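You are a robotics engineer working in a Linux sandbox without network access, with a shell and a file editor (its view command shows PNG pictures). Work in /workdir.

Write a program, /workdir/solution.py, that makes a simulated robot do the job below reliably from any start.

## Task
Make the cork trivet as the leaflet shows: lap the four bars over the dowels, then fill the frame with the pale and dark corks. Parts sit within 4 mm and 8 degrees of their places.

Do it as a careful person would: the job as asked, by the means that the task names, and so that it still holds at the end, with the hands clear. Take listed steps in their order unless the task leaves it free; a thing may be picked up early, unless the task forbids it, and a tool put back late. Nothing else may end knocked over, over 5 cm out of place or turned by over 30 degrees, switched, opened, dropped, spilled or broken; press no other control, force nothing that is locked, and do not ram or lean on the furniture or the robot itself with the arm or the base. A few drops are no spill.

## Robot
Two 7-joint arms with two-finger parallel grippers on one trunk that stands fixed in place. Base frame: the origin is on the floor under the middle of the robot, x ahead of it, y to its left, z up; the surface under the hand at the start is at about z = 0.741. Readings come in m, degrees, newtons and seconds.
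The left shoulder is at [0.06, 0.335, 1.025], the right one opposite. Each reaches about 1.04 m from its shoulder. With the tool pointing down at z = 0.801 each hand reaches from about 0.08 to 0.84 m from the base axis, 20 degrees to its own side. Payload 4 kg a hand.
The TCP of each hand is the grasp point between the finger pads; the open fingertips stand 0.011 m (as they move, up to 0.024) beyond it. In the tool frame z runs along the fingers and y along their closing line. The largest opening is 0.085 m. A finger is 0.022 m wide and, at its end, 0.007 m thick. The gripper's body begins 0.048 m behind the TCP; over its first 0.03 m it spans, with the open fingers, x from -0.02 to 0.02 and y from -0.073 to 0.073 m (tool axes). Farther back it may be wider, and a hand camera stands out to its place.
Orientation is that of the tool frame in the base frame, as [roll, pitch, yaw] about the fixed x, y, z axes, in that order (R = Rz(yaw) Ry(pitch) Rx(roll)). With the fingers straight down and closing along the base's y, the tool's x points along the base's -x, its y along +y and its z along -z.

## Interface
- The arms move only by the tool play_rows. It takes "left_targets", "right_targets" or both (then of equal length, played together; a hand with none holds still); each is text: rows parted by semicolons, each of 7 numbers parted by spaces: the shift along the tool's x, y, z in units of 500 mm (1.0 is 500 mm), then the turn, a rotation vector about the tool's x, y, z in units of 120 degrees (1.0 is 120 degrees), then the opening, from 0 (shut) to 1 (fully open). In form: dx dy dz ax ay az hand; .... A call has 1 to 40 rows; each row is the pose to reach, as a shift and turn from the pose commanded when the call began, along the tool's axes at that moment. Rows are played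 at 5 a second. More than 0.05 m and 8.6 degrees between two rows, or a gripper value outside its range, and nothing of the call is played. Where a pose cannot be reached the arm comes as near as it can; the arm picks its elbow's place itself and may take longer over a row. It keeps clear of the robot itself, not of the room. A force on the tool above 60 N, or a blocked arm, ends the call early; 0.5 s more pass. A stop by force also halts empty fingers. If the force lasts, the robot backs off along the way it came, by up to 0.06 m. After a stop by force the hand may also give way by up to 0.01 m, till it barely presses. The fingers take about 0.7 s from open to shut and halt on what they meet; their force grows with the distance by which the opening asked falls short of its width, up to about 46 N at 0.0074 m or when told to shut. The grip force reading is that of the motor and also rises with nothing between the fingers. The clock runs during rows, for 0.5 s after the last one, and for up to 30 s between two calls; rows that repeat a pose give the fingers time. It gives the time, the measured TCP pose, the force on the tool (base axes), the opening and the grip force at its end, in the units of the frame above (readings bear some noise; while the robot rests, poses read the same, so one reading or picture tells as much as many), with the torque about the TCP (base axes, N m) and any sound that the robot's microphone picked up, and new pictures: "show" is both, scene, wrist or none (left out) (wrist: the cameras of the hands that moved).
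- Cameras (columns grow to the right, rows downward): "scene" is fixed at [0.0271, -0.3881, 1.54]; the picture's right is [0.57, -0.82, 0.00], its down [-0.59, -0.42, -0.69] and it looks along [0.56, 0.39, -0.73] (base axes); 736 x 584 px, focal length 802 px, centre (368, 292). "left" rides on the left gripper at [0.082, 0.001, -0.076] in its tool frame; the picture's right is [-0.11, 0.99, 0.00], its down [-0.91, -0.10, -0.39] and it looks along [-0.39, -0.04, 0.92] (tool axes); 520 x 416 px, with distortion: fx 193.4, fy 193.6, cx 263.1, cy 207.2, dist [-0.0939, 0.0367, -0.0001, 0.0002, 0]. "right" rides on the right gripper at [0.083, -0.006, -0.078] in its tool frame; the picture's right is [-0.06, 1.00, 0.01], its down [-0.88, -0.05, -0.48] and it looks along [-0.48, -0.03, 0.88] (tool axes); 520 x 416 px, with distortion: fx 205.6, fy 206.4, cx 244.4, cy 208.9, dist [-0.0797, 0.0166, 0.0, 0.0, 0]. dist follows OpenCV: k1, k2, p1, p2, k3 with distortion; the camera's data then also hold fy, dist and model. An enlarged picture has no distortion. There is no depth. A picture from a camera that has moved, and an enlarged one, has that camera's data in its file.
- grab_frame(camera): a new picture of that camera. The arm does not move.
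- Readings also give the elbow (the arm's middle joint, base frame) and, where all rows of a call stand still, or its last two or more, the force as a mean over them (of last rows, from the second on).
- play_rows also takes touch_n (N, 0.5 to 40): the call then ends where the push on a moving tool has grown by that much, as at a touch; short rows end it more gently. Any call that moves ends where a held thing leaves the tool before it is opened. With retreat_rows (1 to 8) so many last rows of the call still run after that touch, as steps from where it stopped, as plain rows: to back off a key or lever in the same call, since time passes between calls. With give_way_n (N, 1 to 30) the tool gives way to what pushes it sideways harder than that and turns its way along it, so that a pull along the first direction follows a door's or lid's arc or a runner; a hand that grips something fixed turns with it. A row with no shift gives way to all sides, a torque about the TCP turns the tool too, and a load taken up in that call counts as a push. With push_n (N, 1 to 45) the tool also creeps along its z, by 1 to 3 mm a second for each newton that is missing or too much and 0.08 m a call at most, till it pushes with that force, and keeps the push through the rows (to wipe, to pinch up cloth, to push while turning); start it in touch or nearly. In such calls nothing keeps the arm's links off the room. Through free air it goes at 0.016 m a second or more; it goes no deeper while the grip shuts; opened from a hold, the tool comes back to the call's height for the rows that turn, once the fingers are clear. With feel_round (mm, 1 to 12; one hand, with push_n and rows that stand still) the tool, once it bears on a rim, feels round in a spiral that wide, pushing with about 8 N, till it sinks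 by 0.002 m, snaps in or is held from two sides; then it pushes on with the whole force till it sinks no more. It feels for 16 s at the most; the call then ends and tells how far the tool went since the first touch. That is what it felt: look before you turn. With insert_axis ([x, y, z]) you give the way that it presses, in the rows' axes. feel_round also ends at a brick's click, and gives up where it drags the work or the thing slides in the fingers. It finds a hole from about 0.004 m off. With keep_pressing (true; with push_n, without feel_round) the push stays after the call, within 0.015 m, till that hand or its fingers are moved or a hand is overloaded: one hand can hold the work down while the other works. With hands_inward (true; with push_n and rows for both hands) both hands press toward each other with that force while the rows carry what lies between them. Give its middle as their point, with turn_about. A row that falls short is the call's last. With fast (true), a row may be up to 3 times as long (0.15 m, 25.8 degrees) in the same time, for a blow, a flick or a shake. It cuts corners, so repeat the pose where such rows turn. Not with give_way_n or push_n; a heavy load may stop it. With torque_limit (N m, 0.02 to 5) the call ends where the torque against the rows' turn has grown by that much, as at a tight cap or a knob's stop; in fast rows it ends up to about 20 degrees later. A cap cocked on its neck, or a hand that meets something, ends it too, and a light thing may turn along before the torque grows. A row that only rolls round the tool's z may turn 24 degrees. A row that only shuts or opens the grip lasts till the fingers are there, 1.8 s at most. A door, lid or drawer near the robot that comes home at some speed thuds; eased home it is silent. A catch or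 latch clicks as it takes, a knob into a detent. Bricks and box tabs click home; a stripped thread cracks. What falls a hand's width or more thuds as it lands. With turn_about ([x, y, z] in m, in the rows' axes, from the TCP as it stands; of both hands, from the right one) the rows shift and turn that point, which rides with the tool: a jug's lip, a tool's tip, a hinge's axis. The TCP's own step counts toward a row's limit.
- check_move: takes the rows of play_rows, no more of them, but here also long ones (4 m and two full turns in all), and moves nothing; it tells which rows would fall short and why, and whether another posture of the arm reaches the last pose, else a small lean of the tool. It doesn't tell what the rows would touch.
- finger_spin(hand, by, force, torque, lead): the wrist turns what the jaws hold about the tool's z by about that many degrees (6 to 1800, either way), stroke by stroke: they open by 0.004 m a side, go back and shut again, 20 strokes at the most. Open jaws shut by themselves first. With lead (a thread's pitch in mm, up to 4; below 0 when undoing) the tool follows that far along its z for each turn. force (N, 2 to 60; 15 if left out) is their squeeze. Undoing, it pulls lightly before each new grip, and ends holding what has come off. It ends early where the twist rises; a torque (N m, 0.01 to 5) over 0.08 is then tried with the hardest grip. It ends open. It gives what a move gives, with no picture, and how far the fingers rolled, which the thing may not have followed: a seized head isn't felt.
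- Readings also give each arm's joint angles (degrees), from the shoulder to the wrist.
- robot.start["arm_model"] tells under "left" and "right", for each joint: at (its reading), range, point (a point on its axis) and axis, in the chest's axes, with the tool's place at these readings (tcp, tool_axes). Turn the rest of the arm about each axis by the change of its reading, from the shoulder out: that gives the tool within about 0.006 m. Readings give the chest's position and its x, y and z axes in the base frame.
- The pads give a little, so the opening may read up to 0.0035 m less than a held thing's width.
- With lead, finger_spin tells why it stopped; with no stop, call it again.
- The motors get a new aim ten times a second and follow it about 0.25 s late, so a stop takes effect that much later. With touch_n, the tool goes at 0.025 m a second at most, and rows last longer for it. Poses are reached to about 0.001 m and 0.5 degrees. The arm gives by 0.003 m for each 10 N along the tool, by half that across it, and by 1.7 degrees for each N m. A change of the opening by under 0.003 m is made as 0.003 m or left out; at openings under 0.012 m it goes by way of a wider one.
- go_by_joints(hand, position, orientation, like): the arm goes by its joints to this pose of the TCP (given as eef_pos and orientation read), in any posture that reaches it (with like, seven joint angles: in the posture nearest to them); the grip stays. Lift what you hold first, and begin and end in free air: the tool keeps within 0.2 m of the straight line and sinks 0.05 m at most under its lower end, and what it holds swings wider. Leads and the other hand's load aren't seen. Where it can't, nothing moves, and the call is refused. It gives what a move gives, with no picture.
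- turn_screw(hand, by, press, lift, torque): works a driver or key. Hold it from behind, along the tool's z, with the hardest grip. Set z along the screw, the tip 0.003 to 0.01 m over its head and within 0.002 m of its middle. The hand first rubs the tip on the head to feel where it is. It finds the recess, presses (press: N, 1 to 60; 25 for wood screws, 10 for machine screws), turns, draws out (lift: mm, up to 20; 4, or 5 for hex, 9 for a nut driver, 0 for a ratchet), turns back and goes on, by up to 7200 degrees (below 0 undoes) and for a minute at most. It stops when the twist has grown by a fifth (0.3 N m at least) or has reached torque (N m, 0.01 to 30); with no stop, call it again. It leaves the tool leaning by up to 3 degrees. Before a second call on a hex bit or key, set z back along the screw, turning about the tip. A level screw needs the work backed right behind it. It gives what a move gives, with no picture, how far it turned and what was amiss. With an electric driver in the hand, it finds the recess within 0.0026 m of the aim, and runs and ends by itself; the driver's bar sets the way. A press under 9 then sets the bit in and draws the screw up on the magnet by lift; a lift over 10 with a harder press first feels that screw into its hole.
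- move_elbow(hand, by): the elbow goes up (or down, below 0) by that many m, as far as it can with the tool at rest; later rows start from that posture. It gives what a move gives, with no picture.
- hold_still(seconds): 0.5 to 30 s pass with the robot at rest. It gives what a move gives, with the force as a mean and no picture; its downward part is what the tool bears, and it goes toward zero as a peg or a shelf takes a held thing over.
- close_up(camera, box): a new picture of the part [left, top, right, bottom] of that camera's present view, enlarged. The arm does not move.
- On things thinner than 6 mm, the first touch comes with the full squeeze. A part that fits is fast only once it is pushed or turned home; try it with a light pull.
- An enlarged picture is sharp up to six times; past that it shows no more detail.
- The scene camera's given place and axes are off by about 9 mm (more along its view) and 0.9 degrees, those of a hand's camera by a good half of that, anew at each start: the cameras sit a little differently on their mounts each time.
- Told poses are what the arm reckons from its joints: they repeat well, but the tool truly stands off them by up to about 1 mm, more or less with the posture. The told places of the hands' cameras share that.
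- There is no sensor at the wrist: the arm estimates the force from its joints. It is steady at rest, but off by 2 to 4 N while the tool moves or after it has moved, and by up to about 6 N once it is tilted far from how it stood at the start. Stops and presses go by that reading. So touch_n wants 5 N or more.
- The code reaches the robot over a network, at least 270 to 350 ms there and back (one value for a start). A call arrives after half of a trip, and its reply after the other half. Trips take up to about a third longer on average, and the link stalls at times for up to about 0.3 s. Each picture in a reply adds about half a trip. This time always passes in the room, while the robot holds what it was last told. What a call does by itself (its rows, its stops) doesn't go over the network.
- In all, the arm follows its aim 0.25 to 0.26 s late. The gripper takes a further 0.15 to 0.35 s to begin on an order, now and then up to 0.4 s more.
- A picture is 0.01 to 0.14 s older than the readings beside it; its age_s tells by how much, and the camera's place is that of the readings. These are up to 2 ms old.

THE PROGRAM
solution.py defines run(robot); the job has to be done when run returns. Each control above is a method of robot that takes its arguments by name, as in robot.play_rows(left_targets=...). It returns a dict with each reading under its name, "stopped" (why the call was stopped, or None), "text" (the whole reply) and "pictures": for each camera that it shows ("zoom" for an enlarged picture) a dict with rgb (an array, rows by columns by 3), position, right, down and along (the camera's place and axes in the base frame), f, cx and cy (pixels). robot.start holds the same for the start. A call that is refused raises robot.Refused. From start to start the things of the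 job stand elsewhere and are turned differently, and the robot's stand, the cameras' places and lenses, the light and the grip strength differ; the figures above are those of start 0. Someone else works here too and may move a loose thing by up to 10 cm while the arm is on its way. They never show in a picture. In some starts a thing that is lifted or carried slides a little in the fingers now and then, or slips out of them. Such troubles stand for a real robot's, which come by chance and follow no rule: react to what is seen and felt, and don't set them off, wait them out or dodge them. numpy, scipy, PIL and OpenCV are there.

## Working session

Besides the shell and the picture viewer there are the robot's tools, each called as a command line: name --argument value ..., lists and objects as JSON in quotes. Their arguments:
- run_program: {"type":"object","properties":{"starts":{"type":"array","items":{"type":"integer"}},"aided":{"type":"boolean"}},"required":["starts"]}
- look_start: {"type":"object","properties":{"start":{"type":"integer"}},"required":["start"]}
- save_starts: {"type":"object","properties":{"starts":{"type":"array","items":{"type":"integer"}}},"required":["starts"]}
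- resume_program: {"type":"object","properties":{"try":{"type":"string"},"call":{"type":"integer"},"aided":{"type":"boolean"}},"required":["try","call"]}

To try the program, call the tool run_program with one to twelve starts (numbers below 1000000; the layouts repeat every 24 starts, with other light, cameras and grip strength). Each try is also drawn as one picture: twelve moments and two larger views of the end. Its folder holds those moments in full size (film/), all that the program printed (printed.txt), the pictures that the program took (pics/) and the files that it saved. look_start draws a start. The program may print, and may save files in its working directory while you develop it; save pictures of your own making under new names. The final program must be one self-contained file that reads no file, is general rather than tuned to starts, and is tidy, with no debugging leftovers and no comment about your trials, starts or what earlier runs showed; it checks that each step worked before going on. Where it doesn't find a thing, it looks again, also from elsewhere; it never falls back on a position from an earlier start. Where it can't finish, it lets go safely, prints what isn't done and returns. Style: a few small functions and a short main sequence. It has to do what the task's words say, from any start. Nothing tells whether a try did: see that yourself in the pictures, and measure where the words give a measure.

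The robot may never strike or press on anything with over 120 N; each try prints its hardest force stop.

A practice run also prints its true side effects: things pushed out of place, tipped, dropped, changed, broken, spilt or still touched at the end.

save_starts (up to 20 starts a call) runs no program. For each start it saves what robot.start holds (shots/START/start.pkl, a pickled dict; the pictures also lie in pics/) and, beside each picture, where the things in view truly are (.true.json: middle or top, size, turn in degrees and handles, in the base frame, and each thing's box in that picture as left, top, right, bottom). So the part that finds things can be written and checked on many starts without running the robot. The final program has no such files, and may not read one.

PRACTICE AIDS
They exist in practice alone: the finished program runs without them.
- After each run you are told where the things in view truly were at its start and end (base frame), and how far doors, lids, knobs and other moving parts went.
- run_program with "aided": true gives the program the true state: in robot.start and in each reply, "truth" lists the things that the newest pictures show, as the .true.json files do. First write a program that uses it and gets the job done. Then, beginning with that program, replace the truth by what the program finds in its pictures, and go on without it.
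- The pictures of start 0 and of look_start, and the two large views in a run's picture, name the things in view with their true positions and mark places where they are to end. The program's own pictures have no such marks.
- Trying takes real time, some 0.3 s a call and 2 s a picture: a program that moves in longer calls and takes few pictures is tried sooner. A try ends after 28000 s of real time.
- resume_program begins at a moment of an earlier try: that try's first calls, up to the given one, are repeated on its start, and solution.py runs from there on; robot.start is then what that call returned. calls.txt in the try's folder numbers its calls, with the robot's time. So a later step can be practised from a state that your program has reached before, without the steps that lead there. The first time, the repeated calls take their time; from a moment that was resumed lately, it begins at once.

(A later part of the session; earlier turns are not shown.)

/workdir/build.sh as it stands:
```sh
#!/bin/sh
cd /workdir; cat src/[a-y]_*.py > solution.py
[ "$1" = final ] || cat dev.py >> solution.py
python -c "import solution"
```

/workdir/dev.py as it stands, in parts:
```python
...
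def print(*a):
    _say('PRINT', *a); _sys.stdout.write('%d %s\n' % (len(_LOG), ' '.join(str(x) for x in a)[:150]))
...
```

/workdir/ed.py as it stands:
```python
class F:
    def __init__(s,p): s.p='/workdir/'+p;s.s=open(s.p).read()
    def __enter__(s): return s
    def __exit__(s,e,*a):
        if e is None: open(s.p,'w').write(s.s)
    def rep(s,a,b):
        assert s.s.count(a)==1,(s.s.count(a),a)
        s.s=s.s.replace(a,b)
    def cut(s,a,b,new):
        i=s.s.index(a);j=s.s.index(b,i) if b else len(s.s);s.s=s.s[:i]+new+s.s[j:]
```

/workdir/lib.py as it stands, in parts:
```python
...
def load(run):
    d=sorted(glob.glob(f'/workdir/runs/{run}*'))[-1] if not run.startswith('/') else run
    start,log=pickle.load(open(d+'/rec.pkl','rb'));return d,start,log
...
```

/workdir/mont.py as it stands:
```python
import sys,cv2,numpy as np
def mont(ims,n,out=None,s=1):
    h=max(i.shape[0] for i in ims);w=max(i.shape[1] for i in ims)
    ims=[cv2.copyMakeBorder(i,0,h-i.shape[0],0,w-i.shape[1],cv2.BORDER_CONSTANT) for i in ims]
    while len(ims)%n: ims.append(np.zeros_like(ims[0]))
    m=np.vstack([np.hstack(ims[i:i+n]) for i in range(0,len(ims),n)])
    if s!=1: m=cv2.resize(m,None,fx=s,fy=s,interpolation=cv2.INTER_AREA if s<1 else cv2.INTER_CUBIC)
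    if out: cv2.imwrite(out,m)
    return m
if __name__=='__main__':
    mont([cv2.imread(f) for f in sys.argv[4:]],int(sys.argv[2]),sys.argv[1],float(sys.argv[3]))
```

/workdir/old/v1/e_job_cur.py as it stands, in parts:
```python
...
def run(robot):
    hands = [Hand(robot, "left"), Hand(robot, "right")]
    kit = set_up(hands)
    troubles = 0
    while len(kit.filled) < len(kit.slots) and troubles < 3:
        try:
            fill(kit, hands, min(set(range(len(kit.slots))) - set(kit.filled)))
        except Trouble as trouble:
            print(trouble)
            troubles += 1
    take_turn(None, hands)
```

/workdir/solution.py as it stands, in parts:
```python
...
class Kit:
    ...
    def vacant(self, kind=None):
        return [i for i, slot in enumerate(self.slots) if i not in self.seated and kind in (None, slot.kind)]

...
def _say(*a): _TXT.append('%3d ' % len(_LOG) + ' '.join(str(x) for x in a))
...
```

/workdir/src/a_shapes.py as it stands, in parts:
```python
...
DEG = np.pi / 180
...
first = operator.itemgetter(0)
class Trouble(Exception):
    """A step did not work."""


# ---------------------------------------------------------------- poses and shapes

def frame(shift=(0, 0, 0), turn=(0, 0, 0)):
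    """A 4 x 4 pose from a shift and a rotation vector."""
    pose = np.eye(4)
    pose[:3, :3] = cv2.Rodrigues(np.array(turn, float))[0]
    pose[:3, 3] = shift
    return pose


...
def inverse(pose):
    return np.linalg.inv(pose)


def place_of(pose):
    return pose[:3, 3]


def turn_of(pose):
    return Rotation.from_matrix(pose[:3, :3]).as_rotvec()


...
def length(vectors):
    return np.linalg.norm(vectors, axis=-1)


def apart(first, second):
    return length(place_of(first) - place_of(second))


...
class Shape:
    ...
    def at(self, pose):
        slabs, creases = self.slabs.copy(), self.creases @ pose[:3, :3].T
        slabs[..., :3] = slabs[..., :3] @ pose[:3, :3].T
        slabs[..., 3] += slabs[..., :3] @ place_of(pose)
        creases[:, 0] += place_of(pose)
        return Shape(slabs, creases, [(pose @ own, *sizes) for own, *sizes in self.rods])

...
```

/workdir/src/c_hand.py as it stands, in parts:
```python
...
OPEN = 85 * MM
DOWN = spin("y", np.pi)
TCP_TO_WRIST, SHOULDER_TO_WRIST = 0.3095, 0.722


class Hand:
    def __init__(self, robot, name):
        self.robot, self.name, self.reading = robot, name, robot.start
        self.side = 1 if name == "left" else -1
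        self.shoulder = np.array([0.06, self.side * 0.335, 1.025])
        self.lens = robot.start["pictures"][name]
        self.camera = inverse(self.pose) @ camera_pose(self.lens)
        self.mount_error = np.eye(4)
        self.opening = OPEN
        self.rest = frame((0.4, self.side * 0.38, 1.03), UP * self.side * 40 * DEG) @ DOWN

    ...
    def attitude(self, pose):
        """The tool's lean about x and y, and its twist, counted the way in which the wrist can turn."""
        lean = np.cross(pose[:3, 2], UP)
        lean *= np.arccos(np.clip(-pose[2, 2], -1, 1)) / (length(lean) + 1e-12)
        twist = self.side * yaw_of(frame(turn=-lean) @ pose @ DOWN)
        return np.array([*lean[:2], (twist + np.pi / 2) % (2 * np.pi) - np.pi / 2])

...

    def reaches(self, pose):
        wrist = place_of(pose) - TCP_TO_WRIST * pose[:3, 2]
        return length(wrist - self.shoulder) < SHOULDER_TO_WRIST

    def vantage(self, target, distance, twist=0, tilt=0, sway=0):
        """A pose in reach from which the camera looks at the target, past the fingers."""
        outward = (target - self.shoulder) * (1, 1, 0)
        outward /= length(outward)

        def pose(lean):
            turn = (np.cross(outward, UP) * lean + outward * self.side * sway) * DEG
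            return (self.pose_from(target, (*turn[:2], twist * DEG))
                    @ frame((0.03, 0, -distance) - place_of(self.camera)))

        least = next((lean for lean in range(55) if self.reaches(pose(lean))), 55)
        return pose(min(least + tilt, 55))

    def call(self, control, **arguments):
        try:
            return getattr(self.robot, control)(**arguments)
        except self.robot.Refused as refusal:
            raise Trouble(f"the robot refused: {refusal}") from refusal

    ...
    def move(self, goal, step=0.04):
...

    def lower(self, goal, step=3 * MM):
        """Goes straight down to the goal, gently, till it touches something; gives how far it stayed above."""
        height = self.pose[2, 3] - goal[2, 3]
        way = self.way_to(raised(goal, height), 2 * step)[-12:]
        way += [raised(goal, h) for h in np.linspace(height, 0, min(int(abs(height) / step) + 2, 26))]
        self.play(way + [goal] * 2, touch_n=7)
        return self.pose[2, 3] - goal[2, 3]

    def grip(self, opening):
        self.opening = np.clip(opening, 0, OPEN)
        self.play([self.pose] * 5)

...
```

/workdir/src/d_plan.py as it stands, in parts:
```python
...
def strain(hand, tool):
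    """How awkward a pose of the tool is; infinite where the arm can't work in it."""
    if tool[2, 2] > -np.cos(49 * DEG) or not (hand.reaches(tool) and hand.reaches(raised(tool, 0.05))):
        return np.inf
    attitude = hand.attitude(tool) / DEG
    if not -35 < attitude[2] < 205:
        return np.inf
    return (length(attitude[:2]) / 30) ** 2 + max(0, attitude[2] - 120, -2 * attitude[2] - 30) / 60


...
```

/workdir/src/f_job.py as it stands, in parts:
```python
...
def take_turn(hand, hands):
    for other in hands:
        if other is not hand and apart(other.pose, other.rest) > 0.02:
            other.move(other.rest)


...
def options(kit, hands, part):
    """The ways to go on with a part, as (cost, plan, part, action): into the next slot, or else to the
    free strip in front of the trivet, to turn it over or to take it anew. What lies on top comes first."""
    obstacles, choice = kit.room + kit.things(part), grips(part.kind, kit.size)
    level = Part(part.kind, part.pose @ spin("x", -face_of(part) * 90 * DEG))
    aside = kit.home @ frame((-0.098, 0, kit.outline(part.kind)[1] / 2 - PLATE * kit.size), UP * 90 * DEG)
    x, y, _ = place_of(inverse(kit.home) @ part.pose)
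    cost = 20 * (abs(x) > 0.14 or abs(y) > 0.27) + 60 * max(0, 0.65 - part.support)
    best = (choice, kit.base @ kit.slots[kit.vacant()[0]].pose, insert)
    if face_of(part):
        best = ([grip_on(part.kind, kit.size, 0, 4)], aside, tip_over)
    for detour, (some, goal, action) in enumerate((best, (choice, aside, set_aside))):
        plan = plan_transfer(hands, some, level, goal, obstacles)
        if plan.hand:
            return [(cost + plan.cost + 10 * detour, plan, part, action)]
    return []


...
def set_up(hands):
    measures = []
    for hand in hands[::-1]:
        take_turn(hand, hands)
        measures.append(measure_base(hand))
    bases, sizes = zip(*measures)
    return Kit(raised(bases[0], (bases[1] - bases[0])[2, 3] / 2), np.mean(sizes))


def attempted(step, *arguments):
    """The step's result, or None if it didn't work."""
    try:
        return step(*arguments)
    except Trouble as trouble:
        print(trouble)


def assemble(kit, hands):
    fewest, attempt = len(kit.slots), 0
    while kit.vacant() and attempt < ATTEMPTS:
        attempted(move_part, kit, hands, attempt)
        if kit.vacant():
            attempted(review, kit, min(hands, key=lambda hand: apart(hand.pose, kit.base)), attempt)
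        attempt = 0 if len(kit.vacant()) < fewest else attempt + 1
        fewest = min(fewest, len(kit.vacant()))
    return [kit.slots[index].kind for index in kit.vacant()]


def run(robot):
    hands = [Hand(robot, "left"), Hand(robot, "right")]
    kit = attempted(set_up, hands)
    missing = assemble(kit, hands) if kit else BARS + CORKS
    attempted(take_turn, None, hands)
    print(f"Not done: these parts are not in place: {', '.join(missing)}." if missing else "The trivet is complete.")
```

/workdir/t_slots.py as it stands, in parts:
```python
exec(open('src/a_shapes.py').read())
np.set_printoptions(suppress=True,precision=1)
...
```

```bash
cd /workdir && python - <<'E'
from lib import *
S={}
for f in sorted(glob.glob('shots/*/start.pkl')):
    s=pickle.load(open(f,'rb'));S[int(f.split('/')[1])]=s
s=S[min(S)]
for h in ('left','right'): print(h,[j['range'] for j in s['arm_model'][h]['joints']] if 'joints' in s['arm_model'][h] else s['arm_model'][h])
for h in ('left','right'):
    Q=np.array([s[h+'_joint angles'] for s in S.values()]);P=np.array([s[h+'_eef_pos'] for s in S.values()])
    print(h,len(Q),Q.min(0),Q.max(0),P.min(0),P.max(0))
    print('  flipped',[(k,k%24) for k,s in S.items() if s[h+'_joint angles'][1]<0])
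for k in sorted(S)[:12]: print(k%24,S[k]['left_eef_pos'],S[k]['left_joint angles'],S[k]['right_eef_pos'],S[k]['right_joint angles'])
for d in sorted(glob.glob('runs/01[46]*')):
    _,start,log=load('/workdir/'+d)
    for h in ('left','right'):
        Q=np.array([c[h+'_joint angles'] for m,_,c in log if m=='play_rows'])
        print(d[-11:],h,Q.min(0).round(),Q.max(0).round(),sum('out of reach' in c['text'] for _,_,c in log))
E
```

```text
left {'at': [-4.29, 31.38, -43.01, 73.64, 20.95, 82.75, 142.93], 'range': [[-175.0, 175.0], [-126.0, 126.0], [-175.0, 175.0], [2.0, 145.0], [-175.0, 175.0], [-117.0, 117.0], [-175.0, 175.0]], 'point': [[0.06, 0.33, -0.1284], [0.0596, 0.3354, 0.0], [0.1684, 0.3499, 0.1796], [0.2743, 0.3532, 0.3615], [0.4361, 0.2238, 0.3377], [0.52, 0.1605, 0.3245], [0.52, 0.1601, 0.157]], 'axis': [[0.0, 0.0, -1.0], [-0.0748, 0.9972, 0.0], [0.5193, 0.0389, 0.8537], [0.526, 0.7728, -0.3552], [0.7926, -0.5968, -0.1249], [0.6015, 0.7989, -0.0006], [0.0007, -0.0012, -1.0]], 'slides': [False, False, False, False, False, False, False], 'tcp': [0.5201, 0.16, 0.015], 'tool_axes': [[-1.0, -0.0016, -0.0007], [-0.0016, 1.0, -0.0012], [0.0007, -0.0012, -1.0]]}
right {'at': [-54.13, 26.31, -83.11, 86.26, 26.11, 90.28, 151.97], 'range': [[-175.0, 175.0], [-126.0, 126.0], [-175.0, 175.0], [2.0, 145.0], [-175.0, 175.0], [-117.0, 117.0], [-175.0, 175.0]], 'point': [[0.06, -0.33, -0.1284], [0.0556, -0.3332, 0.0], [0.1051, -0.4125, 0.1886], [0.1571, -0.483, 0.38], [0.3383, -0.3799, 0.3839], [0.4317, -0.33, 0.3845], [0.4317, -0.3298, 0.2171]], 'axis': [[0.0, 0.0, 1.0], [0.8103, 0.586, 0.0], [-0.2597, 0.3592, -0.8964], [-0.4243, 0.7914, 0.4401], [-0.8826, -0.4701, -0.0055], [-0.4701, 0.8826, 0.0], [-0.0005, -0.0002, 1.0]], 'slides': [False, False, False, False, False, False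, False], 'tcp': [0.4318, -0.3298, 0.075], 'tool_axes': [[-1.0, -0.0003, -0.0005], [-0.0003, 1.0, 0.0002], [0.0005, 0.0002, -1.0]]}
left 72 [ -41.8    6.7  -89.    58.9  -23.2   76.6 -156.8] [ 32.8  34.6  55.1  89.8  32.   92.7 162.8] [0.39 0.07 1.02] [0.54 0.34 1.13]
  flipped []
right 72 [ -56.7  -29.3  -88.7   66.8  -26.9   77.4 -151.8] [131.3  39.8  83.3  93.2  38.5  94.7 155.6] [ 0.38 -0.38  1.02] [ 0.52 -0.09  1.13]
  flipped [(1042, 10), (1113, 9)]
0 [0.5201, 0.1599, 1.0397] [-4.3, 31.4, -43.0, 73.6, 20.9, 82.8, 142.9] [0.4317, -0.3301, 1.0999] [-54.1, 26.3, -83.1, 86.3, 26.1, 90.3, 152.0]
1 [0.4055, 0.2162, 1.0919] [-38.2, 27.8, -87.1, 88.8, 27.8, 89.7, 131.3] [0.4284, -0.1661, 1.0567] [-1.5, 16.2, -33.7, 88.4, 9.1, 78.1, 147.0]
2 [0.4188, 0.1892, 1.0969] [-23.7, 19.2, -62.9, 84.7, 17.1, 86.4, 141.2] [0.4332, -0.1554, 1.0591] [-3.5, 18.4, -39.3, 86.4, 11.8, 79.3, 143.4]
3 [0.4332, 0.1557, 1.0703] [0.5, 16.9, -33.2, 84.9, 9.3, 80.9, 146.0] [0.4063, -0.2149, 1.1094] [-16.3, 10.3, -41.9, 86.3, 6.9, 86.0, 154.4]
4 [0.4214, 0.1836, 1.1222] [-5.6, 13.3, -36.1, 80.1, 7.8, 89.1, 150.2] [0.4417, -0.1289, 1.1109] [8.8, 18.4, -27.7, 74.6, 8.5, 89.0, 144.5]
5 [0.4472, 0.1073, 1.0482] [8.0, 22.6, -32.7, 81.6, 12.2, 79.3, 139.1] [0.4322, -0.33, 1.0743] [-54.6, 31.8, -88.7, 90.3, 31.8, 88.9, 145.6]
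6 [0.4305, 0.1616, 1.0738] [2.7, 15.5, -28.8, 85.3, 7.5, 81.1, 148.2] [0.5151, -0.174, 1.0345] [-5.8, 30.0, -41.7, 76.3, 19.5, 81.0, 144.9]
7 [0.4236, 0.1798, 1.1154] [-20.8, 20.1, -62.6, 80.2, 17.8, 90.2, 139.8] [0.4038, -0.2192, 1.0992] [-35.7, 17.9, -71.6, 88.0, 16.9, 86.3, 143.9]
8 [0.435, 0.1489, 1.0963] [2.3, 17.0, -32.5, 79.9, 9.0, 85.7, 145.7] [0.5077, -0.194, 1.0333] [-8.7, 27.9, -41.2, 79.4, 18.3, 79.3, 147.5]
9 [0.445, 0.116, 1.0602] [6.0, 21.6, -34.1, 81.0, 12.0, 81.1, 140.0] [0.4827, -0.2492, 1.0679] [-30.0, 30.0, -67.7, 81.4, 27.5, 86.6, 143.7]
10 [0.4344, 0.1508, 1.1009] [2.5, 16.7, -32.0, 79.3, 8.8, 86.5, 146.2] [0.4162, -0.1945, 1.0718] [-11.8, 13.7, -41.3, 89.7, 9.2, 80.0, 149.7]
11 [0.5221, 0.3425, 1.0272] [32.8, 28.1, 55.1, 83.8, -23.2, 80.0, -156.8] [0.4476, -0.1048, 1.1061] [15.8, 20.1, -21.6, 72.3, 7.2, 88.9, 143.7]
014_start55 left [-42.   6. -44.  23. -22.  23.  46.] [ 60.  74.  27. 116.  53.  91. 174.] 0
014_start55 right [-62.   6. -66.  22.  -6.  24.  16.] [ 40.  74.   7. 103.  65.  91. 172.] 0
014_start75 left [-50.   7. -51.  21. -55.  23.  48.] [ 68.  74.  61. 114.  60.  95. 176.] 0
014_start75 right [-22.   6. -33.  22. -15.  22.  44.] [ 41.  74.  21. 103.  45.  93. 173.] 0
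016_start56 left [-65.  11. -74.  25.   9.  40.  30.] [ 31.  71. -31. 102.  63.  98. 166.] 0
016_start56 right [-46.   6. -50.  24. -11.  35.  34.] [ 48.  70.  17. 103.  53.  90. 175.] 0
016_start57 left [-40.   6. -47.  24.  -0.  30.  37.] [ 43.  70.   4. 104.  49.  91. 172.] 0
016_start57 right [-66.   6. -78.  22.   0.  38.  32.] [ 39.  73.  -1. 103.  61.  97. 174.] 0
016_start58 left [-22.   6. -37.  25.  -8.  31.  43.] [ 42.  72.   4. 103.  38.  92. 174.] 0
016_start58 right [-54.   6. -63.  21.  -1.  38.  32.] [ 42.  71.   1. 103.  57.  95. 174.] 0
016_start59 left [105. -57.  70.  58.  26.  77.  93.] [176. -26.  91. 104.  66.  96. 120.] 2
016_start59 right [-37.   9. -41.  26.   3.  29.  37.] [ 44.  69.  -8. 102.  49.  90. 148.] 2
016_start72 left [ -9.   6. -36.  25. -18.  34.  46.] [ 50.  73.  15. 103.  31.  96. 172.] 0
016_start72 right [-68.   7. -92.  26.   3.  38.  28.] [ 33.  73. -12. 108.  69. 101. 168.] 0
016_start73 left [-29.   7. -46.  23. -10.  29.  48.] [ 35.  70.   6. 102.  40.  95. 176.] 0
016_start73 right [-53.   6. -55.  22. -16.  31.  36.] [ 48.  72.  20. 104.  55.  94. 175.] 0
```

```bash
cd /workdir && python - <<'E'
from lib import *
R=[]
for d in sorted(glob.glob('runs/0*')):
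    try:_,start,log=load('/workdir/'+d)
    except Exception: continue
    class r: pass
    r.start=start
    for h in ('left','right'):
        H=Hand(r,h)
        for i,(m,k,c) in enumerate(log):
            if m=='play_rows' and h+'_targets' in k:
                H.reading=c;T=H.pose;w=place_of(T)-TCP_TO_WRIST*T[:3,2]-H.shoulder
                a=-H.side*np.degrees(np.arctan2(w[1],w[0]));at=H.attitude(T)/DEG
                R.append((a+at[2],a,*at,length(w),*c[h+'_joint angles'],'out of reach' in c['text'],d[5:],h,i+1))
R.sort()
seen=set()
for x in R:
    if x[-3:-1] not in seen and len(seen)<14: seen.add(x[-3:-1]);print(np.round(x[:13],1),x[13:])
print([x[-3:] for x in R if x[13]])
print(np.round(R[-1][:13],1))
E
```

```text
[ -8.7  -8.7 -19.9   2.8  -0.    0.6 -25.3  56.7 -42.7  55.6  14.8  78.9 174.5] (False, '015_start54', 'left', 29)
[ -6.1  -5.9  19.7   3.4  -0.1   0.6 -27.5  58.1 -54.5  60.3  24.3  78.2 165.5] (False, '016_start72', 'right', 318)
[ -5.4  -5.4 -19.7   3.2  -0.1   0.7 -16.2  61.7 -35.5  41.3  11.   84.6 175.6] (False, '016_start73', 'left', 56)
[ -5.1  -5.  -19.7   3.6  -0.1   0.7 -23.   67.9 -67.8  44.7  39.3  88.7 162.5] (False, '016_start56', 'left', 29)
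[ -3.7  -3.9 -21.8  -8.2   0.2   0.7 -13.4  68.9 -53.4  26.5  28.1  83.2 172.6] (False, '015_start75', 'left', 29)
[ -2.6  -2.4  19.7   4.4  -0.2   0.7 -19.   67.1 -61.3  43.4  33.8  87.  162.9] (False, '016_start57', 'right', 190)
[ -2.   -1.8 -18.6  -8.   -0.2   0.7  -8.4  65.8 -34.3  25.1  13.1  83.3 175.4] (False, '014_start75', 'left', 85)
[ -0.6  -0.5 -17.7  -1.4  -0.1   0.7  -6.3  67.1 -32.   23.6  11.8  89.2 174. ] (False, '014_start55', 'left', 58)
[ -0.4  -0.2  19.4   4.7  -0.1   0.7 -10.7  60.9 -33.3  42.2   8.8  83.9 171.3] (False, '016_start58', 'right', 242)
[  0.4   0.6 -19.1   6.1  -0.2   0.7 -10.1  54.2 -25.7  55.1   1.   77.7 173.5] (False, '016_start58', 'left', 110)
[  2.3   2.4 -19.1   6.5  -0.1   0.6 -13.9  57.  -41.   56.7  13.7  76.9 164.5] (False, '010_start54', 'left', 69)
[  2.6   2.7 -19.    6.4  -0.2   0.7  -6.2  58.1 -25.   46.3   1.4  81.9 171.6] (False, '016_start57', 'left', 83)
[  2.7  20.4  -3.3  -9.7 -17.7   0.7  11.8  63.8 -27.6  42.   27.3  68.3 166.8] (False, '009_start27', 'left', 150)
[  3.8   4.2  19.1   6.6  -0.3   0.7  -7.2  68.4 -48.8  34.2  24.2  88.4 163.2] (False, '010_start53', 'right', 161)
[('016_start59', 'left', 16), ('016_start59', 'left', 17)]
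[200.6  32.1   0.3   1.6 168.5   0.7  33.   67.2   4.6  41.3  -5.   73.2 -18.2]
```

```bash
cd /workdir && grep -v "pin <" runs/016_start73/dbg.txt | awk '($1>=62 && $1<=90) || ($1>=316 && $1<=345)' | cut -c1-170; python - <<'E'
from lib import *
d,start,log=load('016_start73')
for n in (69,70,71,72,73,323,324,325,326,327):
    m,k,c=log[n-1]
    if m=='play_rows':
        h=list(k)[0][:-8];print(n,len(k[h+'_targets'].split(';')),c['time_s'],c[h+'_eef_pos'],c[h+'_width'],c.get('sound'))
E
```

```text
 63 best_fit <pick> 0.89 d[ 1.2 -1.   0.1  0.   0.  -0.1]
 64 grip <pick> ask 27.5 got 27.2
 65 lower <pick> short -0.2 err [ 0.2 -0.5 -0.2] F [-1.9, 0.1, 2.7]
 66 grip <pick> ask 7.5 got 15.7
 69 fit <watch> 0.83 d[ 0.2 -0.6  1.   0.1  0.8 -0.5]
 69 fit <locate> 0.87 d[ 1.3 -0.5  0.   0.   0.   0. ]
 70    stopped stopped in row 3 (left hand): the held thing left the tool; the commanded pose is now the 
 71 grip <release> ask 7.5 got 8.1
 73 PRINT the left arm stopped in row 3 (left hand): the held thing left the tool; the commanded pose is now the measured one
 79 fit <locate> 0.84 d[-1.   0.6  0.   0.   0.   0.1]
 79 survey <review> teal red red pale dark dark dark
 79 review <attempted> vacant [1, 2, 3, 4, 5, 6, 7, 8, 9, 10, 11] loose ['teal', 'red', 'red', 'pale', 'dark', 'dark', 'dark'] cpu 38
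 79 choose <move_part> teal insert left cost 0.8 grip 0.6 at [577.5  58.9 762.8  -9.  -11.2  87.8] att [  1. -13.  88.] end [ 0.  0. 88.]
 81 best_fit <pick> 0.83 d[-0.5 -0.7  0.   0.   0.4  0.1]
 82 grip <pick> ask 27.5 got 27.2
 83 lower <pick> short -0.4 err [ 0.4 -0.3 -0.4] F [-1.1, -1.1, 2.3]
 84 grip <pick> ask 7.5 got 15.7
 87 fit <watch> 0.85 d[-0.3 -0.5  0.1  0.1  0.9 -0.4]
 87 fit <locate> 0.83 d[ 1.3 -0.7  0.   0.   0.  -0.3]
 89 fit <watch> 0.85 d[ 0.1 -0.4  0.   0.  -0.2 -0.1]
 89 fit <locate> 0.80 d[0.3 0.  0.  0.  0.  0. ]
 90    stopped stopped in row 17 (left hand): the force on the tool changed by as much as was asked; the 
 90 lower <insert> short 4.1 err [ 1.3 -0.7  4.1] F [-2.3, 0.3, 3.0]
317 survey <choose> dark dark
317 choose <move_part> dark insert right cost 2.1 grip 0.0 at [ 661.1 -156.5  750.6   -1.     1.    86.7] att [-1.  0.  3.] end [ 0.  0. 92.]
319 best_fit <pick> 0.80 d[-0.2 -0.2  0.   0.  -0.2 -1.1]
320 grip <pick> ask 57.0 got 57.1
321 lower <pick> short -0.3 err [-0.2  0.2 -0.3] F [-0.2, -0.6, 0.8]
322 grip <pick> ask 37.0 got 45.1
324    stopped stopped in row 3 (right hand): the held thing left the tool; the commanded pose is now the
325 grip <release> ask 37.0 got 36.1
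327 PRINT the right arm stopped in row 3 (right hand): the held thing left the tool; the commanded pose is now the measured one
333 fit <locate> 0.72 d[ 0.1 -0.1  0.   0.   0.   0. ]
333 survey <review> dark
333 review <attempted> vacant [10, 11] loose ['dark'] cpu 81
339 survey <choose> dark dark
339 choose <move_part> dark insert right cost 2.1 grip 0.0 at [ 659.8 -145.9  750.5   -0.9    1.1   86. ] att [-1.  0.  4.] end [ 0.  0. 92.]
341 best_fit <pick> 0.83 d[ 0.  -0.1  0.1  0.   0.   0. ]
342 grip <pick> ask 57.0 got 57.1
343 lower <pick> short -0.4 err [ 0.3 -0.2 -0.4] F [0.0, -1.3, 1.0]
344 grip <pick> ask 37.0 got 45.1
70 3 153.1 [0.5793, 0.0755, 0.7967] 0.0073 None
71 5 154.9 [0.5793, 0.0756, 0.7967] 0.0081 None
72 3 156.3 [0.5793, 0.0755, 0.7967] 0.0081 None
73 7 158.5 [0.5793, 0.0756, 0.8571] 0.0081 None
323 5 654.7 [0.6613, -0.156, 0.8139] 0.0451 None
324 15 656.0 [0.6504, -0.1192, 0.8165] 0.0361 None
325 5 658.0 [0.6503, -0.1189, 0.8165] 0.0361 None
326 3 659.5 [0.6503, -0.1189, 0.8165] 0.0361 None
327 7 661.7 [0.65, -0.1187, 0.8766] 0.0361 None
```

```bash
cd /workdir && python - <<'E'
from ed import F
with F('src/c_hand.py') as f:
    f.rep('''TCP_TO_WRIST, SHOULDER_TO_WRIST = 0.3095, 0.722
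''','''TCP_TO_WRIST, SHOULDER_TO_WRIST = 0.3095, 0.722
ELBOW_UP = (-30, 15, -30, 95, 5, 70, 145)
''')
    f.rep('frame((0.4, self.side * 0.38, 1.03)','frame((0.44, self.side * 0.39, 1.03)')
    f.rep('''    def reaches(self, pose):
        wrist = place_of(pose) - TCP_TO_WRIST * pose[:3, 2]
        return length(wrist - self.shoulder) < SHOULDER_TO_WRIST
''','''    def reaches(self, pose):
        wrist = place_of(pose) - TCP_TO_WRIST * pose[:3, 2]
        return length(wrist - self.shoulder) < SHOULDER_TO_WRIST

    def least_twist(self, place):
        """The twist, in degrees, at which the wrist comes to its end over this place."""
        x, y, _ = place - self.shoulder
        return -self.side * np.arctan2(y, x) / DEG
''')
    f.rep('''        outward /= length(outward)

''','''        outward /= length(outward)
        twist = max(twist, self.least_twist(target) + 10)

''')
    f.rep('''    def lower(self, goal''','''    def park(self):
        """Goes out of the way, into a posture from which the arm reaches the whole board."""
        if apart(self.pose, self.rest) > 0.02:
            attempted(self.move, self.rest)
        if np.abs(np.subtract(self.reading[self.name + "_joint angles"], ELBOW_UP)).max() > 80:
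            orientation = Rotation.from_matrix(self.rest[:3, :3]).as_euler("xyz", degrees=True)
            self.reading = self.call("go_by_joints", hand=self.name, position=place_of(self.rest).tolist(),
                                     orientation=orientation.tolist(), like=list(ELBOW_UP))

    def lower(self, goal''')
with F('src/d_plan.py') as f:
    f.rep('''    attitude = hand.attitude(tool) / DEG
    if not -35 < attitude[2] < 205:
        return np.inf
    return (length(attitude[:2]) / 30) ** 2 + max(0, attitude[2] - 120, -2 * attitude[2] - 30) / 60
''','''    *lean, twist = hand.attitude(tool) / DEG
    spare = twist - hand.least_twist(place_of(tool) - TCP_TO_WRIST * tool[:3, 2])
    if spare < -5 or twist > 205:
        return np.inf
    return (length(lean) / 30) ** 2 + max(0, (twist - 120) / 60, (8 - spare) / 8)
''')
with F('src/f_job.py') as f:
    f.rep('''        if other is not hand and apart(other.pose, other.rest) > 0.02:
            other.move(other.rest)
''','''        if other is not hand:
            attempted(other.park)
''')
    f.cut('def attempted(','def assemble(','')
    f.rep('''    measures = []
''','''    measures = []
    take_turn(None, hands)
''')
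    f.rep('''        attempted(move_part, kit, hands, attempt)
''','''        if attempt > 1:
            take_turn(None, hands)
        attempted(move_part, kit, hands, attempt)
''')
    f.rep('kit = attempted(set_up, hands)','kit = attempted(set_up, hands) or attempted(set_up, hands)')
    f.rep('attempted(take_turn, None, hands)','take_turn(None, hands)')
    f.rep(' What lies on top comes first.','')
with F('src/a_shapes.py') as f:
    f.rep('''    """A step did not work."""
''','''    """A step did not work."""


def attempted(step, *arguments):
    """The step's result, or None if it didn't work."""
    try:
        return step(*arguments)
    except Trouble as trouble:
        print(trouble)
''')
E
sed -n '/^def set_up/,$p' src/f_job.py
cat > exp_drop.py <<'E'


# ---- forced drops
_play, _pick, _ST = Hand.play, pick, dict(done=set(), at=None, rng=None)
def pick(kit, plan, part):
    if _ST['rng'] is None: _ST['rng'] = np.random.default_rng(int(plan.hand.lens['rgb'].sum()) + SEED)
    rng, index = _ST['rng'], kit.vacant()[0]
    _ST['at'] = None
    if index not in _ST['done'] and rng.random() < RATE:
        _ST['at'] = rng.choice(4, p=(0.1, 0.5, 0.25, 0.15)); _ST['index'] = index; _ST['phase'] = _ST['at']
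    _ST['done'].add(index)
    _pick(kit, plan, part)
def _dropping(hand, poses, **options):
    if _ST['at'] is None or not hand.loaded or apart(poses[-1], hand.pose) < 0.005 or hand.reading[hand.name + '_grip_force'] < 15:
        return _play(hand, poses, **options)
    _ST['at'] -= 1
    if _ST['at'] >= 0: return _play(hand, poses, **options)
    _ST['at'] = None
    k = int(_ST['rng'].integers(max(1, len(poses) - (6 if options else 3))))
    _say('DROP slot', _ST['index'], 'phase', _ST['phase'], 'row', k, 'of', len(poses))
    back, rows = inverse(hand.pose), []
    for i, pose in enumerate(poses[:k + 3]):
        row = [*place_of(back @ pose) / 0.5, *turn_of(back @ pose) / (120 * DEG), (hand.opening if i < k else hand.width + 0.005) / OPEN]
        rows.append(" ".join(f"{value:.6f}" for value in row))
    hand.reading = hand.robot.play_rows(**{hand.name + "_targets": "; ".join(rows + rows[-1:] * 2)})
    hand.grip(hand.opening)
    return "forced slip"
Hand.play = _dropping
E
cat > mk_drop.sh <<'E'
#!/bin/sh
cd /workdir; ./build.sh; echo "SEED, RATE = $1, $2" >> solution.py; cat exp_drop.py >> solution.py; python -c "import solution"
E
chmod +x mk_drop.sh; ./mk_drop.sh 0 0.6
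```

```text
def set_up(hands):
    measures = []
    take_turn(None, hands)
    for hand in hands[::-1]:
        take_turn(hand, hands)
        measures.append(measure_base(hand))
    bases, sizes = zip(*measures)
    return Kit(raised(bases[0], (bases[1] - bases[0])[2, 3] / 2), np.mean(sizes))


def assemble(kit, hands):
    fewest, attempt = len(kit.slots), 0
    while kit.vacant() and attempt < ATTEMPTS:
        if attempt > 1:
            take_turn(None, hands)
        attempted(move_part, kit, hands, attempt)
        if kit.vacant():
            attempted(review, kit, min(hands, key=lambda hand: apart(hand.pose, kit.base)), attempt)
        attempt = 0 if len(kit.vacant()) < fewest else attempt + 1
        fewest = min(fewest, len(kit.vacant()))
    return [kit.slots[index].kind for index in kit.vacant()]


def run(robot):
    hands = [Hand(robot, "left"), Hand(robot, "right")]
    kit = attempted(set_up, hands) or attempted(set_up, hands)
    missing = assemble(kit, hands) if kit else BARS + CORKS
    take_turn(None, hands)
    print(f"Not done: these parts are not in place: {', '.join(missing)}." if missing else "The trivet is complete.")
```

run_program --starts '[59,1042,74,76,77,78]' --aided true

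```text
start 59: the program ran to its end; ended at 1093 s after 490 calls; force stops 0; side effects: none; picture: runs/017_start59/film.png
truly, at the start (base frame, m): trivet base middle [0.626, 0.128, 0.752], turned -78.0 degrees; teal frame bar middle [0.49, 0.317, 0.749], turned -102.0 degrees; teal frame bar middle [0.608, 0.332, 0.749], turned -83.0 degrees; red frame bar middle [0.564, 0.321, 0.749], turned 88.0 degrees; red frame bar middle [0.693, 0.319, 0.749], turned 89.0 degrees; pale cork middle [0.565, -0.021, 0.752], turned -78.0 degrees; pale cork middle [0.643, -0.097, 0.752], turned 102.0 degrees; dark cork middle [0.742, 0.016, 0.752], turned -78.0 degrees; dark cork middle [0.701, -0.085, 0.752], turned 102.0 degrees; pale cork middle [0.683, 0.003, 0.752], turned -78.0 degrees; pale cork middle [0.76, -0.073, 0.752], turned 102.0 degrees; dark cork middle [0.624, -0.009, 0.752], turned -78.0 degrees; dark cork middle [0.58, -0.098, 0.752], turned 105.0 degrees; towel middle [0.726, -0.285, 0.76], its own corners [[0.609, -0.311, 0.74], [0.714, -0.335, 0.74], [0.834, -0.21, 0.741], [0.781, -0.314, 0.768]], 19% lying open; steel tray middle [0.708, -0.315, 0.745], turned -81.0 degrees
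truly, at the end (base frame, m): trivet base middle [0.627, 0.131, 0.752], turned -80.0 degrees; teal frame bar middle [0.687, 0.141, 0.755], turned -80.0 degrees; teal frame bar middle [0.567, 0.12, 0.755], turned -80.0 degrees; red frame bar middle [0.616, 0.191, 0.755], turned -170.0 degrees; red frame bar middle [0.638, 0.071, 0.755], turned -170.0 degrees; pale cork middle [0.671, 0.111, 0.758], turned -80.0 degrees; pale cork middle [0.644, 0.105, 0.758], turned 100.0 degrees; dark cork middle [0.603, 0.113, 0.758], turned -169.0 degrees; dark cork middle [0.607, 0.087, 0.758], turned -170.0 degrees; pale cork middle [0.608, 0.155, 0.758], turned -80.0 degrees; pale cork middle [0.581, 0.152, 0.758], turned 100.0 degrees; dark cork middle [0.646, 0.176, 0.758], turned 10.0 degrees; dark cork middle [0.651, 0.148, 0.758], turned -170.0 degrees; green poster colour jar middle [0.57, 0.461, 0.757], turned -96.0 degrees; paint caddy middle [0.422, 0.542, 0.747], turned -77.0 degrees; black poster colour jar middle [0.558, 0.532, 0.757], turned -93.0 degrees
46 the left arm forced slip
96 the left arm forced slip
169 the left arm forced slip
243 the right arm forced slip
283 the pale part is not held as it should be
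358 the right arm forced slip
407 the right arm forced slip
456 the right arm forced slip
490 The trivet is complete.

start 1042: the program ran to its end; ended at 1343 s after 629 calls; force stops 0; side effects: none; picture: runs/017_start1042/film.png
truly, at the start (base frame, m): trivet base middle [0.611, -0.007, 0.752], turned -82.0 degrees; teal frame bar middle [0.502, 0.147, 0.749], turned -82.0 degrees; teal frame bar middle [0.616, 0.163, 0.749], turned -82.0 degrees; red frame bar middle [0.559, 0.155, 0.749], turned -82.0 degrees; red frame bar middle [0.673, 0.171, 0.749], turned -82.0 degrees; pale cork middle [0.542, -0.137, 0.752], turned -82.0 degrees; pale cork middle [0.668, -0.202, 0.752], turned -82.0 degrees; dark cork middle [0.611, -0.222, 0.752], turned -87.0 degrees; dark cork middle [0.599, -0.129, 0.752], turned -82.0 degrees; pale cork middle [0.725, -0.194, 0.752], turned -82.0 degrees; pale cork middle [0.553, -0.218, 0.752], turned 98.0 degrees; dark cork middle [0.713, -0.113, 0.752], turned -82.0 degrees; dark cork middle [0.656, -0.121, 0.752], turned -83.0 degrees; project board middle [0.611, -0.007, 0.739], turned -82.0 degrees; green poster colour jar middle [0.647, 0.329, 0.758], turned -81.0 degrees; paint caddy middle [0.539, 0.42, 0.747], turned -94.0 degrees
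truly, at the end (base frame, m): trivet base middle [0.612, -0.008, 0.752], turned -81.0 degrees; teal frame bar middle [0.671, 0.002, 0.755], turned -81.0 degrees; teal frame bar middle [0.552, -0.018, 0.755], turned -81.0 degrees; red frame bar middle [0.602, 0.052, 0.755], turned 9.0 degrees; red frame bar middle [0.621, -0.068, 0.755], turned 9.0 degrees; pale cork middle [0.628, -0.032, 0.758], turned -81.0 degrees; pale cork middle [0.566, 0.014, 0.758], turned -81.0 degrees; dark cork middle [0.637, 0.009, 0.758], turned 9.0 degrees; dark cork middle [0.583, -0.022, 0.766], turned -5.0 degrees; pale cork middle [0.594, 0.018, 0.758], turned -80.0 degrees; pale cork middle [0.655, -0.028, 0.758], turned 99.0 degrees; dark cork middle [0.593, -0.052, 0.758], turned -171.0 degrees; dark cork middle [0.631, 0.035, 0.758], turned 9.0 degrees; paint caddy middle [0.539, 0.42, 0.747], turned -94.0 degrees; purple poster colour jar middle [0.64, 0.389, 0.758], turned -95.0 degrees; green poster colour jar middle [0.647, 0.329, 0.758], turned -81.0 degrees
81 the left arm forced slip
125 the left arm forced slip
196 the left arm forced slip
246 the right arm forced slip
327 the pale part is not held as it should be
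376 the right arm forced slip
451 the right arm forced slip
506 the dark part is not where I saw it
529 the dark part is not where I saw it
580 the dark part is not held as it should be
629 The trivet is complete.

start 74: the program ran to its end; ended at 1110 s after 472 calls; force stops 0; side effects: none; picture: runs/017_start74/film.png
truly, at the start (base frame, m): trivet base middle [0.629, 0.05, 0.749], turned -89.0 degrees; teal frame bar middle [0.534, 0.232, 0.746], turned -89.0 degrees; teal frame bar middle [0.656, 0.234, 0.746], turned -89.0 degrees; red frame bar middle [0.595, 0.233, 0.746], turned -89.0 degrees; red frame bar middle [0.713, 0.216, 0.746], turned -87.0 degrees; pale cork middle [0.541, -0.083, 0.749], turned 91.0 degrees; pale cork middle [0.723, -0.079, 0.749], turned -90.0 degrees; dark cork middle [0.604, -0.171, 0.749], turned -89.0 degrees; dark cork middle [0.726, -0.168, 0.749], turned -89.0 degrees; pale cork middle [0.665, -0.169, 0.749], turned 91.0 degrees; pale cork middle [0.663, -0.08, 0.749], turned -89.0 degrees; dark cork middle [0.602, -0.081, 0.749], turned 91.0 degrees; dark cork middle [0.543, -0.172, 0.749], turned 91.0 degrees; project board middle [0.629, 0.05, 0.736], turned -89.0 degrees; green poster colour jar middle [0.66, 0.385, 0.756], turned -104.0 degrees; towel middle [0.685, -0.359, 0.758], its own corners [[0.556, -0.368, 0.736], [0.661, -0.406, 0.736], [0.795, -0.308, 0.741], [0.719, -0.389, 0.785]], 19% lying open
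truly, at the end (base frame, m): trivet base middle [0.629, 0.049, 0.749], turned -89.0 degrees; teal frame bar middle [0.691, 0.051, 0.752], turned -89.0 degrees; teal frame bar middle [0.567, 0.048, 0.752], turned -89.0 degrees; red frame bar middle [0.628, 0.111, 0.752], turned 0.0 degrees; red frame bar middle [0.63, -0.013, 0.752], turned 1.0 degrees; pale cork middle [0.671, 0.024, 0.755], turned 91.0 degrees; pale cork middle [0.723, -0.079, 0.749], turned -90.0 degrees; dark cork middle [0.604, -0.171, 0.749], turned -89.0 degrees; dark cork middle [0.726, -0.168, 0.749], turned -89.0 degrees; pale cork middle [0.644, 0.022, 0.755], turned 92.0 degrees; pale cork middle [0.587, 0.076, 0.755], turned -89.0 degrees; dark cork middle [0.602, -0.081, 0.749], turned 91.0 degrees; dark cork middle [0.543, -0.172, 0.749], turned 91.0 degrees; paint caddy middle [0.537, 0.522, 0.745], turned -84.0 degrees; green poster colour jar middle [0.66, 0.385, 0.756], turned -104.0 degrees; purple poster colour jar middle [0.652, 0.457, 0.756], turned -112.0 degrees
48 the left arm forced slip
92 the red part is not where I saw it
142 the left arm forced slip
265 the pale part is not where I saw it
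282 the pale part is not where I saw it
300 the pale part is not where I saw it
318 the pale part is not where I saw it
336 the pale part is not where I saw it
354 the pale part is not where I saw it
373 the pale part is not where I saw it
391 the pale part is not where I saw it
410 the pale part is not where I saw it
428 the pale part is not where I saw it
446 the pale part is not where I saw it
465 the pale part is not where I saw it
472 Not done: these parts are not in place: pale, dark, dark, dark, dark.

start 76: the program ran to its end; ended at 1481 s after 615 calls; force stops 0; side effects: none; picture: runs/017_start76/film.png
truly, at the start (base frame, m): trivet base middle [0.599, 0.078, 0.753], turned -87.0 degrees; teal frame bar middle [0.51, 0.265, 0.75], turned -108.0 degrees; teal frame bar middle [0.564, 0.277, 0.75], turned 92.0 degrees; red frame bar middle [0.604, 0.271, 0.75], turned -99.0 degrees; red frame bar middle [0.656, 0.271, 0.75], turned 79.0 degrees; pale cork middle [0.517, -0.061, 0.753], turned -87.0 degrees; pale cork middle [0.582, -0.139, 0.753], turned 87.0 degrees; dark cork middle [0.693, -0.052, 0.753], turned -87.0 degrees; dark cork middle [0.639, -0.147, 0.753], turned -87.0 degrees; pale cork middle [0.635, -0.055, 0.753], turned -87.0 degrees; pale cork middle [0.698, -0.144, 0.753], turned -87.0 degrees; dark cork middle [0.576, -0.058, 0.753], turned -87.0 degrees; dark cork middle [0.522, -0.153, 0.753], turned -87.0 degrees; project board middle [0.599, 0.078, 0.741], turned -87.0 degrees; towel middle [0.691, -0.338, 0.762], its own corners [[0.564, -0.358, 0.742], [0.675, -0.38, 0.742], [0.798, -0.274, 0.75], [0.756, -0.355, 0.769]], 21% lying open; steel tray middle [0.665, -0.367, 0.747], turned -86.0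 degrees
truly, at the end (base frame, m): trivet base middle [0.601, 0.076, 0.753], turned -87.0 degrees; teal frame bar middle [0.657, 0.079, 0.756], turned -87.0 degrees; teal frame bar middle [0.546, 0.074, 0.756], turned 93.0 degrees; red frame bar middle [0.599, 0.132, 0.756], turned 3.0 degrees; red frame bar middle [0.604, 0.021, 0.756], turned -177.0 degrees; pale cork middle [0.639, 0.054, 0.759], turned -87.0 degrees; pale cork middle [0.582, -0.139, 0.753], turned 87.0 degrees; dark cork middle [0.693, -0.052, 0.753], turned -87.0 degrees; dark cork middle [0.639, -0.147, 0.753], turned -87.0 degrees; pale cork middle [0.614, 0.053, 0.759], turned -87.0 degrees; pale cork middle [0.563, 0.098, 0.759], turned -87.0 degrees; dark cork middle [0.576, -0.058, 0.753], turned -87.0 degrees; dark cork middle [0.522, -0.153, 0.753], turned -87.0 degrees; paint caddy middle [0.51, 0.51, 0.75], turned -86.0 degrees; green poster colour jar middle [0.616, 0.431, 0.76], turned -89.0 degrees; black poster colour jar middle [0.592, 0.535, 0.76], turned -61.0 degrees
127 the left arm forced slip
166 the pale part is not where I saw it
183 the pale part is not where I saw it
201 the pale part is not where I saw it
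246 the pale part is not where I saw it
263 the pale part is not where I saw it
282 the pale part is not where I saw it
327 the pale part is not where I saw it
344 the pale part is not where I saw it
362 the pale part is not where I saw it
408 the pale part is not where I saw it
425 the pale part is not where I saw it
443 the pale part is not where I saw it
461 the pale part is not where I saw it
479 the pale part is not where I saw it
498 the pale part is not where I saw it
516 the pale part is not where I saw it
534 the pale part is not where I saw it
552 the pale part is not where I saw it
572 the pale part is not where I saw it
590 the pale part is not where I saw it
608 the pale part is not where I saw it
615 Not done: these parts are not in place: pale, dark, dark, dark, dark.

start 77: the program ran to its end; ended at 1044 s after 455 calls; force stops 0; side effects: none; picture: runs/017_start77/film.png
truly, at the start (base frame, m): trivet base middle [0.635, -0.058, 0.75], turned -103.0 degrees; teal frame bar middle [0.569, 0.139, 0.747], turned 55.0 degrees; teal frame bar middle [0.705, 0.106, 0.747], turned -103.0 degrees; red frame bar middle [0.642, 0.12, 0.747], turned -103.0 degrees; red frame bar middle [0.765, 0.109, 0.747], turned 69.0 degrees; pale cork middle [0.511, -0.159, 0.75], turned -103.0 degrees; pale cork middle [0.556, -0.256, 0.75], turned -103.0 degrees; dark cork middle [0.701, -0.201, 0.75], turned -103.0 degrees; dark cork middle [0.619, -0.27, 0.75], turned -103.0 degrees; pale cork middle [0.638, -0.187, 0.75], turned -103.0 degrees; pale cork middle [0.686, -0.276, 0.75], turned 80.0 degrees; dark cork middle [0.575, -0.173, 0.75], turned -103.0 degrees; dark cork middle [0.493, -0.242, 0.75], turned -103.0 degrees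; project board middle [0.635, -0.058, 0.738], turned -103.0 degrees; green poster colour jar middle [0.712, 0.266, 0.757], turned -60.0 degrees; purple poster colour jar middle [0.756, 0.344, 0.757], turned -118.0 degrees
truly, at the end (base frame, m): trivet base middle [0.638, -0.058, 0.75], turned -103.0 degrees; teal frame bar middle [0.694, -0.071, 0.753], turned 77.0 degrees; teal frame bar middle [0.583, -0.045, 0.753], turned -103.0 degrees; red frame bar middle [0.651, -0.003, 0.753], turned -12.0 degrees; red frame bar middle [0.626, -0.113, 0.753], turned 168.0 degrees; pale cork middle [0.632, -0.031, 0.756], turned -103.0 degrees; pale cork middle [0.646, -0.085, 0.756], turned 77.0 degrees; dark cork middle [0.665, -0.052, 0.756], turned 167.0 degrees; dark cork middle [0.671, -0.027, 0.756], turned 167.0 degrees; pale cork middle [0.608, -0.025, 0.756], turned 77.0 degrees; pale cork middle [0.669, -0.09, 0.756], turned -102.0 degrees; dark cork middle [0.61, -0.065, 0.756], turned -12.0 degrees; dark cork middle [0.605, -0.089, 0.756], turned 167.0 degrees; paint caddy middle [0.585, 0.42, 0.747], turned -55.0 degrees; towel middle [0.622, -0.475, 0.759], its own corners [[0.503, -0.459, 0.738], [0.597, -0.508, 0.738], [0.742, -0.426, 0.742], [0.638, -0.434, 0.784]], 18% lying open; steel tray middle [0.588, -0.49, 0.743], turned -98.0 degrees
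75 the left arm forced slip
150 the red part is not held as it should be
174 the right arm forced slip
189 the pale part is not held as it should be
269 the right arm forced slip
322 the right arm forced slip
370 the right arm stopped in row 5 (right hand): the held thing left the tool; the commanded pose is now the measured one
448 the right arm forced slip
455 The trivet is complete.

start 78: the program ran to its end; ended at 1394 s after 571 calls; force stops 0; side effects: none; picture: runs/017_start78/film.png
truly, at the start (base frame, m): trivet base middle [0.586, 0.082, 0.754], turned -97.0 degrees; teal frame bar middle [0.504, 0.288, 0.75], turned 90.0 degrees; teal frame bar middle [0.645, 0.269, 0.75], turned -105.0 degrees; red frame bar middle [0.565, 0.268, 0.75], turned 78.0 degrees; red frame bar middle [0.707, 0.23, 0.75], turned -80.0 degrees; pale cork middle [0.477, -0.034, 0.754], turned -97.0 degrees; pale cork middle [0.528, -0.127, 0.754], turned -97.0 degrees; dark cork middle [0.661, -0.056, 0.754], turned -97.0 degrees; dark cork middle [0.59, -0.135, 0.754], turned 79.0 degrees; pale cork middle [0.6, -0.049, 0.754], turned -97.0 degrees; pale cork middle [0.651, -0.142, 0.754], turned -97.0 degrees; dark cork middle [0.538, -0.041, 0.754], turned -97.0 degrees; dark cork middle [0.466, -0.12, 0.754], turned -97.0 degrees; project board middle [0.586, 0.082, 0.74], turned -97.0 degrees; green poster colour jar middle [0.635, 0.396, 0.758], turned -111.0 degrees; purple poster colour jar middle [0.658, 0.486, 0.758], turned -84.0 degrees
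truly, at the end (base frame, m): trivet base middle [0.587, 0.09, 0.754], turned -99.0 degrees; teal frame bar middle [0.649, 0.079, 0.757], turned 81.0 degrees; teal frame bar middle [0.525, 0.1, 0.757], turned -99.0 degrees; red frame bar middle [0.596, 0.151, 0.757], turned 171.0 degrees; red frame bar middle [0.577, 0.028, 0.757], turned -10.0 degrees; pale cork middle [0.577, 0.119, 0.76], turned -99.0 degrees; pale cork middle [0.549, 0.122, 0.76], turned -99.0 degrees; dark cork middle [0.553, 0.053, 0.76], turned -10.0 degrees; dark cork middle [0.616, 0.098, 0.76], turned 171.0 degrees; pale cork middle [0.595, 0.059, 0.76], turned -99.0 degrees; pale cork middle [0.623, 0.056, 0.76], turned -99.0 degrees; dark cork middle [0.622, 0.127, 0.76], turned -9.0 degrees; dark cork middle [0.558, 0.081, 0.76], turned -10.0 degrees; paint caddy middle [0.465, 0.537, 0.748], turned -46.0 degrees; green poster colour jar middle [0.635, 0.396, 0.758], turned -111.0 degrees; towel middle [0.66, -0.349, 0.763], its own corners [[0.531, -0.359, 0.741], [0.637, -0.396, 0.741], [0.768, -0.297, 0.741], [0.704, -0.375, 0.793]], 18% lying open
48 the left arm forced slip
73 the left arm forced slip
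177 the left arm forced slip
222 the right arm forced slip
270 the right arm forced slip
313 the pale part is not where I saw it
331 the pale part is not where I saw it
350 the pale part is not where I saw it
398 the pale part is not held as it should be
418 the pale part is not held as it should be
430 the pale part is not where I saw it
571 The trivet is complete.
```

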